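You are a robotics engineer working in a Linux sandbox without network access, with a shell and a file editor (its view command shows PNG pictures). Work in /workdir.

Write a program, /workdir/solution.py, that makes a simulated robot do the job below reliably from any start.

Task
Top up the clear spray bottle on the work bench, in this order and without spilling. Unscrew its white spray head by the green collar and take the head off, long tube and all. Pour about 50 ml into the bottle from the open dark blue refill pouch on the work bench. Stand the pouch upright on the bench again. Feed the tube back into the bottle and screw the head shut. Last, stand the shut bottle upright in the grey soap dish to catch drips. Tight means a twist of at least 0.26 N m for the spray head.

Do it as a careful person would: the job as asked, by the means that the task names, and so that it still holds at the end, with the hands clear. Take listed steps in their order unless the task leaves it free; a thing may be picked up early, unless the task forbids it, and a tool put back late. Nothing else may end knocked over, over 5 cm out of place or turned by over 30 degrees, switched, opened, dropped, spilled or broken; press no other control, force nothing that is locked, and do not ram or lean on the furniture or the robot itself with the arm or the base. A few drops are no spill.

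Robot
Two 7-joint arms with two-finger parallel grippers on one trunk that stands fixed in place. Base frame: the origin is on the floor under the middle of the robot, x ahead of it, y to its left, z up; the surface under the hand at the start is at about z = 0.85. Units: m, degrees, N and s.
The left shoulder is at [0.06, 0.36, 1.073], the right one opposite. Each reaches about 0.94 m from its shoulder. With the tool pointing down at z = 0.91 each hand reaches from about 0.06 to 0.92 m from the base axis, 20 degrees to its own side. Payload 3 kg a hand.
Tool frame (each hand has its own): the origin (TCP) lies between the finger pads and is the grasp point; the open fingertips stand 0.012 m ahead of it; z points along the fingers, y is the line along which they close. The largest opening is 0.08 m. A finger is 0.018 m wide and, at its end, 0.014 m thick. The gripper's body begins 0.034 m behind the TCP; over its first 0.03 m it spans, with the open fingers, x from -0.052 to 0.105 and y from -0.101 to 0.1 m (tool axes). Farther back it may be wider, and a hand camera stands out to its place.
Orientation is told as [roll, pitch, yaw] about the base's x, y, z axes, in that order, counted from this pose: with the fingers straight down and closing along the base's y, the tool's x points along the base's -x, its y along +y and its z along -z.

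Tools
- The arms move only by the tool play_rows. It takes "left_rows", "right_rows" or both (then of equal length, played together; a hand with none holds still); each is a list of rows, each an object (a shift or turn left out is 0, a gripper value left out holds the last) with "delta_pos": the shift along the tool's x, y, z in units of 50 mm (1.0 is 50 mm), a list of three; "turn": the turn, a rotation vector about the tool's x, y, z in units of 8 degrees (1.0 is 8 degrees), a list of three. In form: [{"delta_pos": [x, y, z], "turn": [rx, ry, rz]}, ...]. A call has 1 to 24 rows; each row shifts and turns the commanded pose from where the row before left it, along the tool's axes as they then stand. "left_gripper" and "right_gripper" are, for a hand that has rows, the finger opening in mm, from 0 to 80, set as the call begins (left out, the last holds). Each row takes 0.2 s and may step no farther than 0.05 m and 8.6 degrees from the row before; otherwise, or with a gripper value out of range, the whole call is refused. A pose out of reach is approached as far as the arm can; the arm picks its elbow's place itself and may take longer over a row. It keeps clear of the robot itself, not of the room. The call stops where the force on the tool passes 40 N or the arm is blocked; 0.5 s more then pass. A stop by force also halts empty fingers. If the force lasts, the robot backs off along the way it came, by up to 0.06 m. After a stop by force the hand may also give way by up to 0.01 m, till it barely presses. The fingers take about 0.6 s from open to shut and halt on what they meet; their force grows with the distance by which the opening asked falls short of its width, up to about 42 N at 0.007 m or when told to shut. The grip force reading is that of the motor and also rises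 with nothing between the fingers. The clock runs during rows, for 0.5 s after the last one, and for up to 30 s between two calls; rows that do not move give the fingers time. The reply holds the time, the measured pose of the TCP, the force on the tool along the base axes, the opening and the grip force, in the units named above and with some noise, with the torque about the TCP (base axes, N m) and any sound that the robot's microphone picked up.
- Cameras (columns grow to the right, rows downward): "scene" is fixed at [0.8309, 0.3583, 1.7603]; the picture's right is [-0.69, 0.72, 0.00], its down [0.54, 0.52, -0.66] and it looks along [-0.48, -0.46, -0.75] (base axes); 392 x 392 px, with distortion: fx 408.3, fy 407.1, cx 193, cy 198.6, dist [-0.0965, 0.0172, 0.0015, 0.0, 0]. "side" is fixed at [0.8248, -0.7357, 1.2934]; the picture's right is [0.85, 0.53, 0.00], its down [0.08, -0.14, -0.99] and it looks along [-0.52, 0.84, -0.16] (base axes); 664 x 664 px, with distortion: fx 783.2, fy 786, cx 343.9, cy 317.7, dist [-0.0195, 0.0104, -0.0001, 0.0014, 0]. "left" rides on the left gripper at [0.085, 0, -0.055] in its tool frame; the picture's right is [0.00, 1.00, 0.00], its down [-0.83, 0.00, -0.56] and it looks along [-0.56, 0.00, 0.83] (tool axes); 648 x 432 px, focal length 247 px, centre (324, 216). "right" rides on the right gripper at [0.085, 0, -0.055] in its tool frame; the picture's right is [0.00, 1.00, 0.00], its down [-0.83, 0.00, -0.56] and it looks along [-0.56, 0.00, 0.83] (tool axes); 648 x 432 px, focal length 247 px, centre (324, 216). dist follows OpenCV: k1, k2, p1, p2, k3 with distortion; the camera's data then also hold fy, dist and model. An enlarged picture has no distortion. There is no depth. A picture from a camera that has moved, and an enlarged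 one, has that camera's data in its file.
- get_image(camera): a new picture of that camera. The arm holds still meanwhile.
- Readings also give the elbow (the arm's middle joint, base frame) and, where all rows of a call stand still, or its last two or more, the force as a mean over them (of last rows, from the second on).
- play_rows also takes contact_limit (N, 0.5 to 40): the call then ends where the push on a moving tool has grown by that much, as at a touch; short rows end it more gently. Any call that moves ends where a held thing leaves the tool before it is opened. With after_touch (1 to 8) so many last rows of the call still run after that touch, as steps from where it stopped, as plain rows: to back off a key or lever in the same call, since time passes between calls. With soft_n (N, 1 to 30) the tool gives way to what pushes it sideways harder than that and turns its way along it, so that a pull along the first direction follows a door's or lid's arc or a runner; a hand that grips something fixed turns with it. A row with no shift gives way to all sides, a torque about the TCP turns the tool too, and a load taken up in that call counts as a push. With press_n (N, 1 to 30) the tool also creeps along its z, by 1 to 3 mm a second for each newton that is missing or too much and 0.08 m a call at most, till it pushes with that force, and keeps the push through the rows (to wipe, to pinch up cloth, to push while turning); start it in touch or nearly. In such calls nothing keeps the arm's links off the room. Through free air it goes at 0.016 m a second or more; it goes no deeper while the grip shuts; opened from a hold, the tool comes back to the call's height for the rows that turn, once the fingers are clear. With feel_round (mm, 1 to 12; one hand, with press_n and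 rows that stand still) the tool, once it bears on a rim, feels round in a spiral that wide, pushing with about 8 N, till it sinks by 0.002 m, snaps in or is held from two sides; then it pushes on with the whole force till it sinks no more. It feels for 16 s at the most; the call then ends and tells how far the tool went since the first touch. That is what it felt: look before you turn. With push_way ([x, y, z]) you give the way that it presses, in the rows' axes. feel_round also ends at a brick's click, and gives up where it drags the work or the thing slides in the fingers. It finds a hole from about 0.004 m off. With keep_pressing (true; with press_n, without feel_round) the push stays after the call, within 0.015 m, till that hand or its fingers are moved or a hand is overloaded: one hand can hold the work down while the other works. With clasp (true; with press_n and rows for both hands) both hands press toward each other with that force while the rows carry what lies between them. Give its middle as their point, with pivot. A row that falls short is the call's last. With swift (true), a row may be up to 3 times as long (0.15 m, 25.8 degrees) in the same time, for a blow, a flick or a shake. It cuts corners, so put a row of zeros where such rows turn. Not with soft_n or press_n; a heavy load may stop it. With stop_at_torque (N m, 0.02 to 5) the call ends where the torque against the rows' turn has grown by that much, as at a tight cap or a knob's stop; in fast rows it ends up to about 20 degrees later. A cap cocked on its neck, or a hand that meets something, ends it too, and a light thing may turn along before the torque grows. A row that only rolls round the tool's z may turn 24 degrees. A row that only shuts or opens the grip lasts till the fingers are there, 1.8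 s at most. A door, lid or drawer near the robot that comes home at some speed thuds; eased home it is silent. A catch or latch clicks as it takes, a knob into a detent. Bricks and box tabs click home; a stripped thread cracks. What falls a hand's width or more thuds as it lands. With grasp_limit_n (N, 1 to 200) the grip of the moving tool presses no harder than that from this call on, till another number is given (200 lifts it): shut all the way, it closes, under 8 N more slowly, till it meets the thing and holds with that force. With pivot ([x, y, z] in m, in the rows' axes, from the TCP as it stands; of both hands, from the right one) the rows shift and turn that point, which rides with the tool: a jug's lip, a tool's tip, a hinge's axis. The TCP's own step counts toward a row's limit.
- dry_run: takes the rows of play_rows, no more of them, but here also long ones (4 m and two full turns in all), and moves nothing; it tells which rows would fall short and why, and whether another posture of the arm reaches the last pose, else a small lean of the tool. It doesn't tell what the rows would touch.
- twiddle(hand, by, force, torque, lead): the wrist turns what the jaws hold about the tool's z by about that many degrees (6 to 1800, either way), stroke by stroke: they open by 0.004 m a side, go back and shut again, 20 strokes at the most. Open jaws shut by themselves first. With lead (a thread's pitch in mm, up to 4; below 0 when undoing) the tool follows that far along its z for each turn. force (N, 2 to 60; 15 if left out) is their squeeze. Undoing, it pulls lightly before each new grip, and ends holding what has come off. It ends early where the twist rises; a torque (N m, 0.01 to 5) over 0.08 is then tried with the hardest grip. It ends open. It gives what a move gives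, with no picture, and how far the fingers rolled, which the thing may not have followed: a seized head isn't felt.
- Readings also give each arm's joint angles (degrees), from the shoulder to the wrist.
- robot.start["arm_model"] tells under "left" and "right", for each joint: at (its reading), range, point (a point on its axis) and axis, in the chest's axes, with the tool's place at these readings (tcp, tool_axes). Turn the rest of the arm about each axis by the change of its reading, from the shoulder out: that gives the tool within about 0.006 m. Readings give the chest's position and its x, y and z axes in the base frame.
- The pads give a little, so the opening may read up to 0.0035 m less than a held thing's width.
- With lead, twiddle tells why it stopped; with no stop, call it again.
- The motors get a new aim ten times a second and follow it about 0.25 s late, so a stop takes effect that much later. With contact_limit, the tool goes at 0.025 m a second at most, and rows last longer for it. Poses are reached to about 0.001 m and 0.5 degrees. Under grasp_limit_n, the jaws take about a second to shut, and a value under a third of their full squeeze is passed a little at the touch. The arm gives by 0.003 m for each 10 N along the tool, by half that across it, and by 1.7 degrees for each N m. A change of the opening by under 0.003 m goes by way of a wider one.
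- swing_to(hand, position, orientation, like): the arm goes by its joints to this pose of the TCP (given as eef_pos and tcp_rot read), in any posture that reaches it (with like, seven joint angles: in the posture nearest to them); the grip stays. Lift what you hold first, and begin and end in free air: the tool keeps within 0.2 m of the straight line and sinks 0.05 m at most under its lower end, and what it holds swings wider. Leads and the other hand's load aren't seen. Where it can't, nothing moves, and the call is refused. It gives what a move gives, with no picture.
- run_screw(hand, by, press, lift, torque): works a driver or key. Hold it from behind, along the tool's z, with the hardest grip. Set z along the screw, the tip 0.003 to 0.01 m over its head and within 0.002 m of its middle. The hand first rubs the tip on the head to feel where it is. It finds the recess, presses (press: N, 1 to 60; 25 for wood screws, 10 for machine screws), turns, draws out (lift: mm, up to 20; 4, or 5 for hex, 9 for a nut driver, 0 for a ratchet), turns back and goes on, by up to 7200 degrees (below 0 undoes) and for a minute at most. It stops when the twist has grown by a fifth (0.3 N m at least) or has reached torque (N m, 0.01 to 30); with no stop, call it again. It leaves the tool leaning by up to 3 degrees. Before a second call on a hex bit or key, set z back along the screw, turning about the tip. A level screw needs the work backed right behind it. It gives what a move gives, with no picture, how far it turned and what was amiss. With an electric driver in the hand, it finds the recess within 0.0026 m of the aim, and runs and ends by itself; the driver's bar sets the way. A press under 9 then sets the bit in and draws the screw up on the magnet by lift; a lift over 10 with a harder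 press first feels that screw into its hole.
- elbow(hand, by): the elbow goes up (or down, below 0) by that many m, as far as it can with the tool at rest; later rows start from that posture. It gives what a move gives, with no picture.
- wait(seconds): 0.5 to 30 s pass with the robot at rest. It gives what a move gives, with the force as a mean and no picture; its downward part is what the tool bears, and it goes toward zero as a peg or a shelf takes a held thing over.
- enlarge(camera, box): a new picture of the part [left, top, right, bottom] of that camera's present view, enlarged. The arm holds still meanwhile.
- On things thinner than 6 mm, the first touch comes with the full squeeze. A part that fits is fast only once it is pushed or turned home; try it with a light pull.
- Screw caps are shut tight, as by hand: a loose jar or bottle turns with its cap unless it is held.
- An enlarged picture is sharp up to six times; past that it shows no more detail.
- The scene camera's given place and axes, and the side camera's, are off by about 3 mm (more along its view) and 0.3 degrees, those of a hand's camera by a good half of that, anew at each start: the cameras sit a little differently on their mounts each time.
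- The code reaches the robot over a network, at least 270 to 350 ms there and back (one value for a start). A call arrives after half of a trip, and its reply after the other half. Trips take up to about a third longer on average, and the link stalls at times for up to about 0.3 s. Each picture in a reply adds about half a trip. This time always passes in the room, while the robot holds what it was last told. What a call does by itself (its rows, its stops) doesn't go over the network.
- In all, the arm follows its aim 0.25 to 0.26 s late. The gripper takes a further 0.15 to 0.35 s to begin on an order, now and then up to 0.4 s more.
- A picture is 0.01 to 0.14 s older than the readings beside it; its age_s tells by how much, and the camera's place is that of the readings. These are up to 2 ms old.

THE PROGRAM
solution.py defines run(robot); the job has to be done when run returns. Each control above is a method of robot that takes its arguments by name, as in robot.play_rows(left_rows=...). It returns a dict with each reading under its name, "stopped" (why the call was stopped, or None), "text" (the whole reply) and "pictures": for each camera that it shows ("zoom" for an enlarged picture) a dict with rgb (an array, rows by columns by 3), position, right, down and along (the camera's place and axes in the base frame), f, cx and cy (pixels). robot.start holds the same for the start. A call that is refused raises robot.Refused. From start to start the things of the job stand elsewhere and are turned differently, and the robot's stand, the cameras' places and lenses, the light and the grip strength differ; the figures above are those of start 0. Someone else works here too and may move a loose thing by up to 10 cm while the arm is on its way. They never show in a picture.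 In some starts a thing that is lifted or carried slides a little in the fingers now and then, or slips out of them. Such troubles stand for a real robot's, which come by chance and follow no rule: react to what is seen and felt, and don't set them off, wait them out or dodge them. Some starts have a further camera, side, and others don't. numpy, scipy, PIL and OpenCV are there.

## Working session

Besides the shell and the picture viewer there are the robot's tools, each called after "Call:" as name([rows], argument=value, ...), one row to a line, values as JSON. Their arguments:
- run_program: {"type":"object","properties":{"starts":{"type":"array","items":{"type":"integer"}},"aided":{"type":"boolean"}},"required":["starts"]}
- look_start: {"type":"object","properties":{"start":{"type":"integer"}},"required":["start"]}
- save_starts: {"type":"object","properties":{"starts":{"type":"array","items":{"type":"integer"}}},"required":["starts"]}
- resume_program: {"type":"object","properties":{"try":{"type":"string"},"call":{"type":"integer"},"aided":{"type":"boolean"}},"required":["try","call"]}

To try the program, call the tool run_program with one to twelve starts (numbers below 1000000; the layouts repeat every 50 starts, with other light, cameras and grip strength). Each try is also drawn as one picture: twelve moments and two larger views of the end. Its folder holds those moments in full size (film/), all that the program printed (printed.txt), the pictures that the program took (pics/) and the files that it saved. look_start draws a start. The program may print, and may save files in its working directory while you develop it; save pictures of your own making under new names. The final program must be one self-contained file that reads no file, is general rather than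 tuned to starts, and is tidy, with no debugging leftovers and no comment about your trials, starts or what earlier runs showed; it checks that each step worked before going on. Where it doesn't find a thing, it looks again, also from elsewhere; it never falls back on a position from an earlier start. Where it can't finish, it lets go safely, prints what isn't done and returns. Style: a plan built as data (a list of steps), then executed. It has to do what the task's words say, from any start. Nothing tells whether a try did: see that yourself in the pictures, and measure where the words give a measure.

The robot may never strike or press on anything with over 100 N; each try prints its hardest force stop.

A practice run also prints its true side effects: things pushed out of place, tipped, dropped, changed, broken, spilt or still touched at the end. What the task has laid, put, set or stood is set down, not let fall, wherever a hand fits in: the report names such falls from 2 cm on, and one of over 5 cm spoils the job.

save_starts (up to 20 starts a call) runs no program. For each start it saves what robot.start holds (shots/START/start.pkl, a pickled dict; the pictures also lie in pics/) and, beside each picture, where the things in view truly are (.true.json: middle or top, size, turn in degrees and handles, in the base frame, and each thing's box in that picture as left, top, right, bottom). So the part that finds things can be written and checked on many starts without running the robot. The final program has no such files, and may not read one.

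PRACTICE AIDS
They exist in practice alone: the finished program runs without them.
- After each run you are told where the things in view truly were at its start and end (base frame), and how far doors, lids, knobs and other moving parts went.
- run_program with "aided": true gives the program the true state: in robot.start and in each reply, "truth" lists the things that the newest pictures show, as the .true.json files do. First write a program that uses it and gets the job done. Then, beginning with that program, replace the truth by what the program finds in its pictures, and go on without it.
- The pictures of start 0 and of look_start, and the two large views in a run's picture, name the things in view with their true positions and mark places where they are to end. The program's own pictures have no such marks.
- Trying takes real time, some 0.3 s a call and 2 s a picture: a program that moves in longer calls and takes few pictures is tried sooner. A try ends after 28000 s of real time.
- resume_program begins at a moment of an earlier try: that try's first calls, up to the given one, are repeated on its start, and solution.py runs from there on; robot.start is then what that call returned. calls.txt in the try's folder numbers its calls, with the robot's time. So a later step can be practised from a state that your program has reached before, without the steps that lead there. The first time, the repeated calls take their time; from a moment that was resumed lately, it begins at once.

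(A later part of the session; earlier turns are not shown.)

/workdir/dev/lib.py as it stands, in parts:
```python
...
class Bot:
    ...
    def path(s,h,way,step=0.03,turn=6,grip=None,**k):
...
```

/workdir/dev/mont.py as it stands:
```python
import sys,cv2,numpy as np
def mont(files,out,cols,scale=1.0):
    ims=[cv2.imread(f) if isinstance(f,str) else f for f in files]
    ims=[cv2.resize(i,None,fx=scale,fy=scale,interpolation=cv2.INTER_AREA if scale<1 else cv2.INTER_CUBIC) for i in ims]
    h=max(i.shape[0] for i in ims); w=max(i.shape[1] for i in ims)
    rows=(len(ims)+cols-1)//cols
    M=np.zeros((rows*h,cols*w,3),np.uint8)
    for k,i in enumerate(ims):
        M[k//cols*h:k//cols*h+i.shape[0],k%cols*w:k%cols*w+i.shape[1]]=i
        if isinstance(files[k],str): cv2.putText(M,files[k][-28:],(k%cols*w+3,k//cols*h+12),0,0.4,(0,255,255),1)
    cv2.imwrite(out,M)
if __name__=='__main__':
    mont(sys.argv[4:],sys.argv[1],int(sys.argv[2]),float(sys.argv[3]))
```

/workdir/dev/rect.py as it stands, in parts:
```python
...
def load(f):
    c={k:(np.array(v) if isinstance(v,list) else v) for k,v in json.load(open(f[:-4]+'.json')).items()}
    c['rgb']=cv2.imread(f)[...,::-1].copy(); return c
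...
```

View /workdir/tmp/m.png

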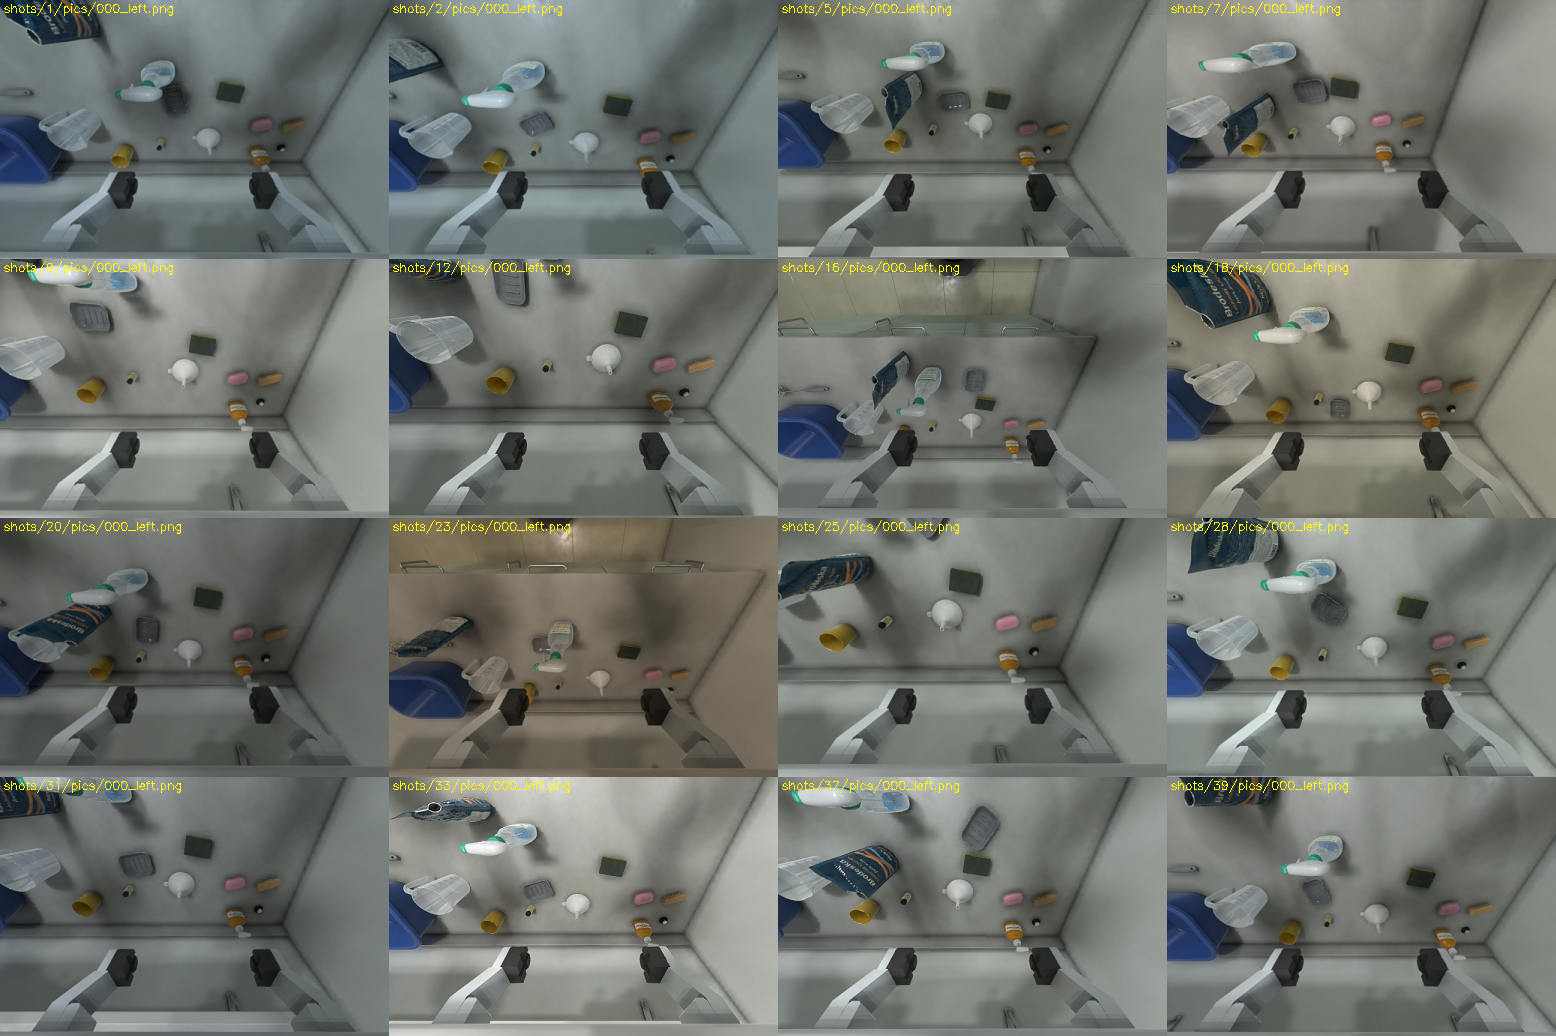

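```bash
cd /workdir; cat > dev/p1_base.py <<'EOF'
"""Top up a spray bottle from a refill pouch with a two-armed robot.

Units are metres, degrees and newtons, and heights count from the bench top.
A hand's pose is [x, y, z, heading, dip]: the fingers point along the heading,
tipped down by the dip, and close along a level line. The job is the list PLAN
at the end of this file.
"""
import cv2
import numpy as np
from numpy.linalg import norm
from scipy import ndimage, optimize
from scipy.spatial.transform import Rotation

BENCH = 0.85
UP = np.array([0.0, 0.0, 1.0])

# The spray bottle and its head.
COLLAR_HEIGHT = 0.229
MOUTH_HEIGHT = 0.238
TUBE_LENGTH = 0.217        # from the collar's middle
TUBE_BEND = 0.008          # of the tip, toward the nozzle
THREAD_PITCH = 0.0032

# The pouch, as (distance from its middle toward its mouth, height).
POUCH_LIP = (0.063, 0.233)
POUR_PINCH = (-0.043, 0.232)
LIFT_PINCH = (0.0, 0.235)

DISH_FLOOR = 0.009

# Paces, as shares of the longest row that the robot takes.
FREE, CARRY, CLOSE, CREEP = 0.9, 0.45, 0.22, 0.04

HANDS = ("left", "right")
OTHER = {"left": "right", "right": "left"}
INWARD = {"left": -90.0, "right": 90.0}
SAFE_HEIGHT = 0.40


class Trouble(Exception):
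    """A step did not work."""


# ---------------------------------------------------------------- geometry

def toward(heading):
    """The level unit vector (x, y) of a heading."""
    return np.array([np.cos(np.radians(heading)), np.sin(np.radians(heading))])


def heading_of(vector):
    return np.degrees(np.arctan2(vector[1], vector[0]))


def wrap(angle, period=360.0):
    return (angle + period / 2) % period - period / 2


def point(place, height):
    return np.array([place[0], place[1], BENCH + height])


def tool_axes(heading, dip):
    along = np.r_[toward(heading) * np.cos(np.radians(dip)), -np.sin(np.radians(dip))]
    across = np.r_[toward(heading - 90), 0.0]
    return np.column_stack([np.cross(across, along), across, along])


def pose(place, height, heading, dip=0.0, back=0.0):
    """A hand's pose over a place, or `back` short of it."""
    return np.r_[point(place[:2] - back * toward(heading), height), heading, dip]


def shifted(start, by=(0.0, 0.0), up=0.0):
    return start + np.r_[by, up, 0.0, 0.0]


def arc(start, centre, angle, rise=0.0):
    """The poses of a hand that swings round an upright axis."""
    reach = start[:2] - centre[:2]
    return [np.r_[centre[:2] + norm(reach) * toward(heading_of(reach) + share * angle),
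                  start[2] + share * rise, start[3] + share * angle, start[4]]
            for share in np.linspace(0, 1, 17)[1:]]


EOF
cat > dev/p3_rig.py <<'EOF'
# ---------------------------------------------------------------- the robot

class Rig:
    """Moves the hands through poses, and reads their senses."""

    def __init__(self, robot):
        self.robot = robot
        self.state = robot.start
        self.pose = {hand: np.r_[0, 0, 0, 2 * INWARD[hand], 90] for hand in HANDS}
        self.axes = {}
        self.camera = {}
        for hand in HANDS:
            self.sync(hand)
            self.camera[hand] = Camera(robot.start["pictures"][hand], *self.measured(hand))

    def measured(self, hand):
        turn = Rotation.from_euler("xyz", self.state[hand + "_tcp_rot"], degrees=True)
        return np.array(self.state[hand + "_eef_pos"]), turn.as_matrix() * [-1, 1, -1]

    def sync(self, hand):
        """Take the measured pose as the one that the next rows start from."""
        position, axes = self.measured(hand)
        heading = self.pose[hand][3] + wrap(heading_of(axes[:, 1]) + 90 - self.pose[hand][3])
        dip = heading_of([axes[:2, 2] @ toward(heading), -axes[2, 2]])
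        self.pose[hand], self.axes[hand] = np.r_[position, heading, dip], axes

    def rows(self, hand, poses):
        position, axes = self.pose[hand][:3], self.axes[hand]
        rows = []
        for goal in poses:
            goal_axes = tool_axes(*goal[3:])
            turn = Rotation.from_matrix(axes.T @ goal_axes).as_rotvec(degrees=True)
            rows.append({"delta_pos": (axes.T @ (goal[:3] - position) / 0.05).tolist(),
                         "turn": (turn / 8).tolist()})
            position, axes = goal[:3], goal_axes
        return rows

    def play(self, ways, pace, **options):
        """Move hands together through their lists of poses; tell why they stopped early."""
        ways = {hand: np.vstack([self.pose[hand], way]) for hand, way in ways.items()}
        legs = np.diff(np.stack(list(ways.values())), axis=1)
        effort = np.maximum(norm(legs[..., :3], axis=2) / 0.05, norm(legs[..., 3:], axis=2) / 8.6)
        marks = np.r_[0, np.cumsum(effort.max(axis=0) / pace + 1e-6)]
        cuts = np.linspace(0, marks[-1], int(marks[-1] / 22) + 2)
        for begin, end in zip(cuts, cuts[1:]):
            count = np.arange(1, int(end - begin) + 4)
            eased = np.cumsum(np.minimum(3, np.minimum(count, count[::-1])))
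            times = begin + (end - begin) * eased / eased[-1]
            poses = {hand: np.column_stack([np.interp(times, marks, part) for part in way.T])
                     for hand, way in ways.items()}
            rows = {hand + "_rows": self.rows(hand, poses[hand]) for hand in ways}
            self.state = self.robot.play_rows(**rows, **options)
            if self.state["stopped"]:
                for hand in ways:
                    self.sync(hand)
                return self.state["stopped"]
            for hand in ways:
                self.pose[hand], self.axes[hand] = poses[hand][-1], tool_axes(*poses[hand][-1][3:])
                if norm(self.measured(hand)[0] - self.pose[hand][:3]) > 0.012:
                    self.sync(hand)
                    raise Trouble(f"the {hand} hand cannot reach its goal")
        return None

    def move_both(self, ways, pace=FREE):
        stopped = self.play(ways, pace)
        if stopped:
            raise Trouble(f"a move was stopped: {stopped}")

    def move(self, hand, *way, pace=FREE):
        self.move_both({hand: way}, pace)

    def travel(self, hand, goal):
        """Go to a pose; unless it is close by, over the top of all that stands on the bench."""
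        here = self.pose[hand]
        if norm(goal[:2] - here[:2]) < 0.025 and abs(goal[3] - here[3]) < 15:
            self.move(hand, goal)
            return
        over = [shifted(end, up=max(0, BENCH + SAFE_HEIGHT - end[2])) for end in (here, goal)]
        self.move(hand, *over, goal)

    def lower(self, hand, height, force=2.5):
        """Sink until something bears the hand or its load; tell whether that came about."""
        goal = self.pose[hand].copy()
        goal[2] = BENCH + height
        return bool(self.play({hand: [goal]}, CREEP, contact_limit=force))

    def reaches(self, hand, *way):
        reply = self.robot.dry_run(**{hand + "_rows": self.rows(hand, way)})
        return "every row is in reach" in reply["text"]

    def grip(self, hand, opening, force=200):
        """Set the fingers' opening in millimetres; give the width that they halt at."""
        self.state = self.robot.play_rows(
            **{hand + "_rows": [{}] * 4, hand + "_gripper": opening}, grasp_limit_n=force)
        return self.width(hand)

    def width(self, hand):
        return self.state[hand + "_width"]

    def feel(self, hand, count=1):
        """The mean force and torque on a resting hand."""
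        readings = []
        for _ in range(count):
            self.state = self.robot.wait(seconds=0.5)
            readings.append([self.state[hand + "_mean force"], self.state[hand + "_torque"]])
        return np.mean(readings, axis=0)

    def look(self, hand, at=None, span=0.05):
        """A view from a hand: the whole picture, or enlarged to `span` round a point."""
        camera = self.camera[hand]
        if at is None:
            return camera.view(self.robot.get_image(camera=hand)["pictures"][hand])
        position, axes = self.measured(hand)
        box = camera.box(axes.T @ (at - position), span)
        return camera.view(self.robot.enlarge(camera=hand, box=box)["pictures"]["zoom"])


EOF
python3 - <<'EOF'
import cv2,glob,numpy as np
fs=sorted(glob.glob('shots/*/pics/000_left.png')+glob.glob('shots/*/pics/000_right.png'))
ims=np.array([cv2.imread(f) for f in fs],np.float32)
m=ims.mean(0).astype(np.uint8)
crop=lambda i:cv2.resize(np.hstack([i[270:360,165:245],i[270:360,403:483]]),None,fx=4,fy=4,interpolation=cv2.INTER_CUBIC)
import sys; sys.path.insert(0,'dev')
from mont import mont
mont([crop(m)]+[crop(ims[k].astype(np.uint8)) for k in (0,7,22,31,60)],'tmp/m.png',2)
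EOF
```

```text
(no output)
```

View /workdir/tmp/m.png

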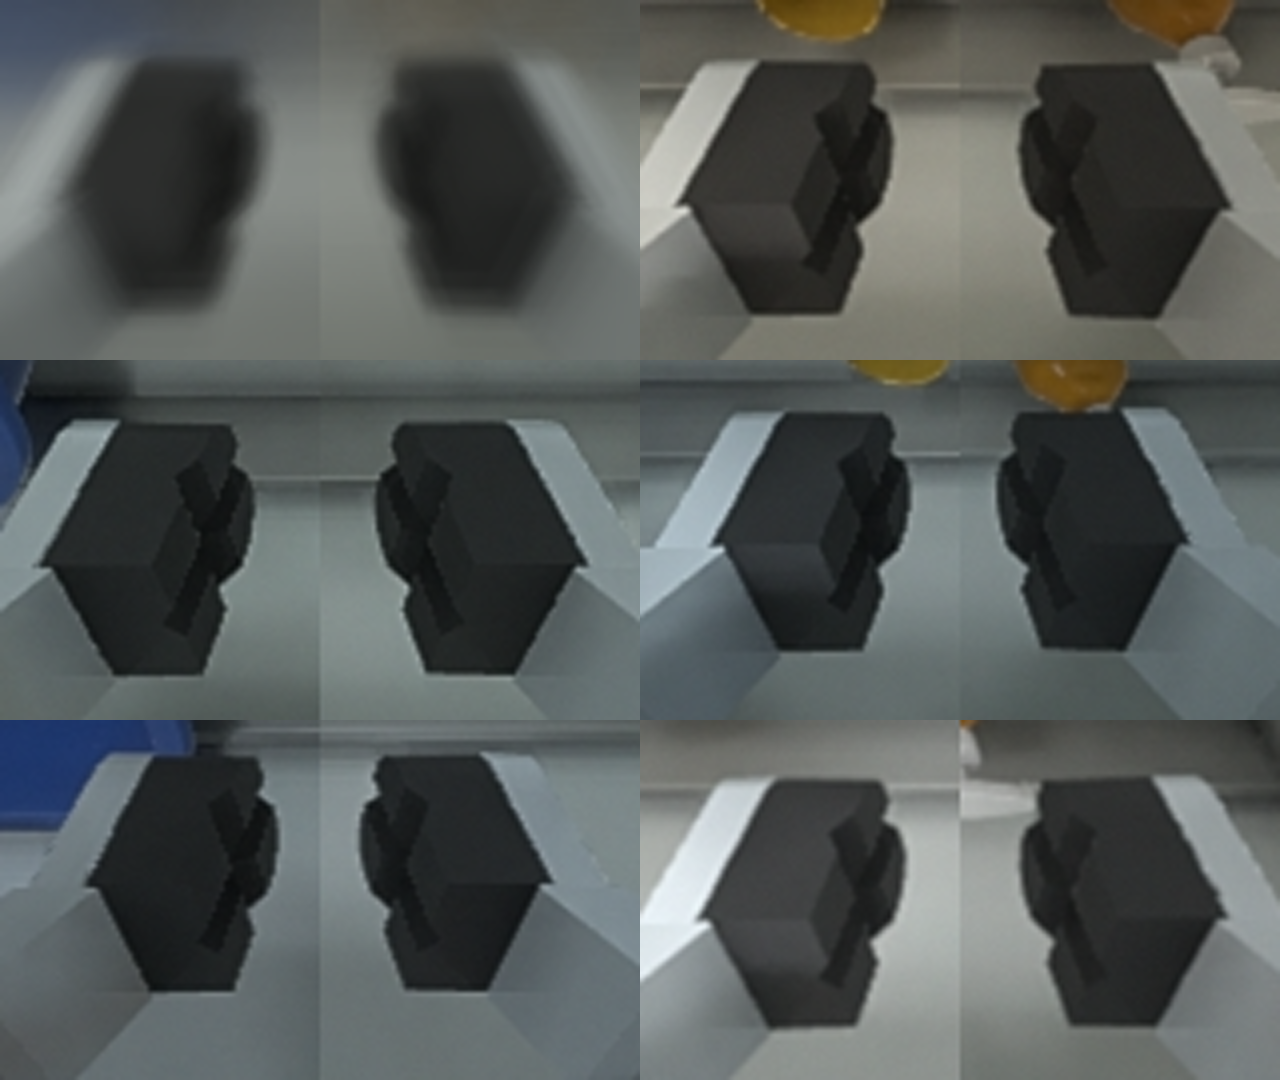

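```bash
cd /workdir; cat > dev/p2_core.py <<'EOF'
# ---------------------------------------------------------------- pictures

def ramp(value, low, high):
    return np.clip((value - low) / (high - low), 0, 1)


class View:
    """One picture with its camera, and maps of what its pixels look like."""

    def __init__(self, picture, balance, offset):
        self.axes = np.array([picture["right"], picture["down"], picture["along"]])
        self.position = picture["position"] + offset @ self.axes
        self.focal = picture["f"]
        self.centre = np.array([picture["cx"], picture["cy"]]) - 0.5
        self.rgb = cv2.GaussianBlur(np.float32(picture["rgb"] * balance), (0, 0), 0.6)
        self.maps = {}

    def feature(self, name):
        hue, saturation, value = cv2.split(cv2.cvtColor(self.rgb + 0.03, cv2.COLOR_RGB2HSV))
        if name == "light":
            return np.log(self.rgb.mean(axis=2) + 0.1)
        if name == "dark":
            return ramp(value, 0.75, 0.35)
        if name == "green":
            return ramp(abs(hue - 160), 28, 16) * ramp(saturation, 0.15, 0.5)
        return ramp(abs(hue - 204), 20, 12) * ramp(saturation, 0.1, 0.35)

    def blurred(self, name, blur):
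        if (name, blur) not in self.maps:
            self.maps[name, blur] = (cv2.GaussianBlur(self.blurred(name, 0), (0, 0), blur)
                                     if blur else self.feature(name))
        return self.maps[name, blur]

    def project(self, points):
        local = (points - self.position) @ self.axes.T
        return self.centre + self.focal * local[..., :2] / np.maximum(local[..., 2:], 0.01)

    def pixels(self, length, at):
        """Roughly how many pixels a length covers at a point, and at least one."""
        count = length * self.focal / max((at - self.position) @ self.axes[2], 0.05)
        return 2 ** (round(2 * np.log2(np.clip(count, 1, 45))) / 2)

    def read(self, name, pixels, blur=0, outside="nearest"):
        return ndimage.map_coordinates(self.blurred(name, blur), [pixels[..., 1], pixels[..., 0]],
                                       order=1, mode=outside)

    def contrast(self, name, shape, slack):
        """How much more of a feature lies inside a convex shape's outline than outside, all round."""
        reach = self.pixels(slack, shape[0])
        corners = cv2.convexHull(np.float32(self.project(shape)))[:, 0]
        sides = np.roll(corners, -1, axis=0) - corners
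        lengths = norm(sides, axis=1) + 1e-6
        ends = np.cumsum(lengths)
        along = (np.arange(120) + 0.5) / 120 * ends[-1]
        side = np.searchsorted(ends, along)
        ahead = (sides / lengths[:, None])[side]
        spots = corners[side] + ahead * (along - (ends - lengths)[side])[:, None]
        out = reach * ahead[:, ::-1] * [1, -1]
        inner, outer = self.read(name, np.stack([spots - out, spots + out]), 0.6 * reach)
        return (inner - outer) * np.all((spots > 0) & (spots < self.rgb.shape[1::-1]), axis=1)


def refine(score, guess, scale, slacks):
    """Climb to the best score(values, slack), with less and less slack; give values and score."""
    values = np.array(guess, float)
    for slack in slacks:
        steps = slack * np.array(scale, float)
        simplex = np.vstack([np.zeros(len(steps)), np.eye(len(steps))])
        best = optimize.minimize(
            lambda change: -score(values + change * steps, slack), simplex[0], method="Nelder-Mead",
            options={"initial_simplex": simplex, "xatol": 0.04, "fatol": 1, "maxfev": 300})
        values = values + best.x * steps
    return values, -best.fun


# The corners of a wide open finger's dark pad, in the tool's axes.
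PAD = np.array([[9, 50, 10], [9, 40.5, 10], [-3, 40, 10], [-9, 43, -7], [-9, 53, -7], [9, 50, -7]]) / 1000


class Camera:
    """A hand's camera: its colour cast and its true seat, both taken from its first picture."""

    def __init__(self, picture, tool, axes):
        self.balance = 1 / np.median(picture["rgb"].reshape(-1, 3), axis=0)
        in_tool = {key: axes.T @ picture[key] for key in ("right", "down", "along")}
        in_tool["position"] = axes.T @ (picture["position"] - tool)
        self.mount = View({**picture, **in_tool}, self.balance, np.zeros(3))

        def score(offset, slack):
            return sum(self.mount.contrast("dark", pad - offset @ self.mount.axes, slack).mean()
                       for pad in (PAD, PAD * [1, -1, 1]))

        self.offset, self.fit = refine(score, np.zeros(3), [1, 1, 1], (0.0015, 0.0005))

    def view(self, picture):
        return View(picture, self.balance, self.offset)

    def box(self, at, span):
        """The part of the picture that shows `span` to all sides of a point in the tool's axes."""
        size = np.array(self.mount.rgb.shape[1::-1])
        depth = max((at - self.mount.position) @ self.mount.axes[2], 0.05)
        half = size / 2 * np.clip(2 * span * self.mount.focal / depth / size[1], 1 / 6, 0.9)
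        middle = np.clip(self.mount.project(at), half, size - half)
        return [int(edge) for edge in np.r_[middle - half, middle + half]]


EOF
cat > dev/t_pad.py <<'EOF'
exec(open('dev/p1_base.py').read()+open('dev/p2_core.py').read())
import pickle,time
np.set_printoptions(suppress=True,precision=2,linewidth=160)
D=[]
for s in range(40):
    d=pickle.load(open(f'shots/{s}/start.pkl','rb'))
    for h in HANDS:
        D.append((d['pictures'][h],np.array(d[h+'_eef_pos']),Rotation.from_euler('xyz',d[h+'_tcp_rot'],degrees=True).as_matrix()*[-1,1,-1]))
for it in range(4):
    t=time.time(); C=[Camera(*x) for x in D]
    O=np.array([c.offset@c.mount.axes for c in C]); print(time.time()-t,O.mean(0)*1000,O.std(0)*1000,np.abs(O).max(0)*1000,np.percentile([c.fit for c in C],[0,10,50,100]))
    m=O.mean(0)*[1,0,1]; PAD=PAD-m
    def sc(p,slack):
        P=PAD.copy(); P[:,1:]+=p.reshape(-1,2)
        return np.mean([c.mount.contrast('dark',pad-(o-m),0.0005).mean() for c,o in list(zip(C,O))[::3] for pad in (P,P*[1,-1,1])])
    if it<3:
        r=optimize.minimize(lambda p:-sc(p/1000,0),np.zeros(12),method='BFGS',options=dict(eps=0.1,maxiter=12))
        PAD[:,1:]+=r.x.reshape(-1,2)/1000
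    print((PAD*1000).round(1).tolist())
print(np.array([c.offset for c in C]).std(0)*1000, np.array([c.mount.position for c in C]).std(0)*1000,np.array([c.mount.position+o for c,o in zip(C,O)]).std(0)*1000)
import sys; sys.path.insert(0,'dev')
from mont import mont
out=[]
for k in np.argsort([c.fit for c in C])[[0,1,2,3,40,70]]:
    c=C[k]; im=cv2.resize(D[k][0]['rgb'][...,::-1],None,fx=4,fy=4,interpolation=cv2.INTER_CUBIC)
    for pad in (PAD,PAD*[1,-1,1]):
        cv2.polylines(im,[cv2.convexHull(np.int32((c.mount.project(pad-O[k])+0.5)*4))],True,(0,0,255))
    out.append(np.hstack([im[1080:1440,660:980],im[1080:1440,1612:1932]]))
mont(out,'tmp/m.png',2,0.7)
EOF
python3 dev/t_pad.py
```

```text
3.5748085975646973 [ 3.52  0.7  -3.46] [1.63 1.   2.12] [6.74 2.92 9.64] [0.5  0.6  0.64 0.76]
[[5.5, 49.9, 11.8], [5.5, 41.1, 11.7], [-6.5, 40.8, 13.0], [-12.5, 42.5, -3.4], [-12.5, 51.6, -3.3], [5.5, 50.3, -4.0]]
3.6234657764434814 [ 0.91  0.14 -0.56] [1.49 0.99 2.02] [3.87 2.57 5.29] [0.8  0.92 1.   1.07]
[[4.6, 50.7, 12.4], [4.6, 41.1, 13.0], [-7.4, 40.9, 12.6], [-13.4, 42.1, -2.9], [-13.4, 50.4, -3.3], [4.6, 50.5, -3.7]]
2.355795383453369 [-0.34  0.04  0.02] [1.55 0.96 2.06] [4.07 2.56 5.99] [0.9  1.07 1.12 1.2 ]
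[[4.9, 51.4, 12.4], [4.9, 40.8, 12.4], [-7.1, 40.2, 12.0], [-13.1, 42.0, -2.9], [-13.1, 50.3, -3.5], [4.9, 51.4, -2.5]]
2.791985511779785 [-0.07  0.03 -0.  ] [1.51 0.96 2.06] [4.21 2.56 5.87] [1.19 1.3  1.4  1.49]
[[5.0, 51.4, 12.4], [5.0, 40.8, 12.4], [-7.0, 40.2, 12.0], [-13.0, 42.0, -2.9], [-13.0, 50.3, -3.5], [5.0, 51.4, -2.5]]
[0.96 1.19 2.26] [0.49 0.46 0.56] [1.36 0.96 1.9 ]
```

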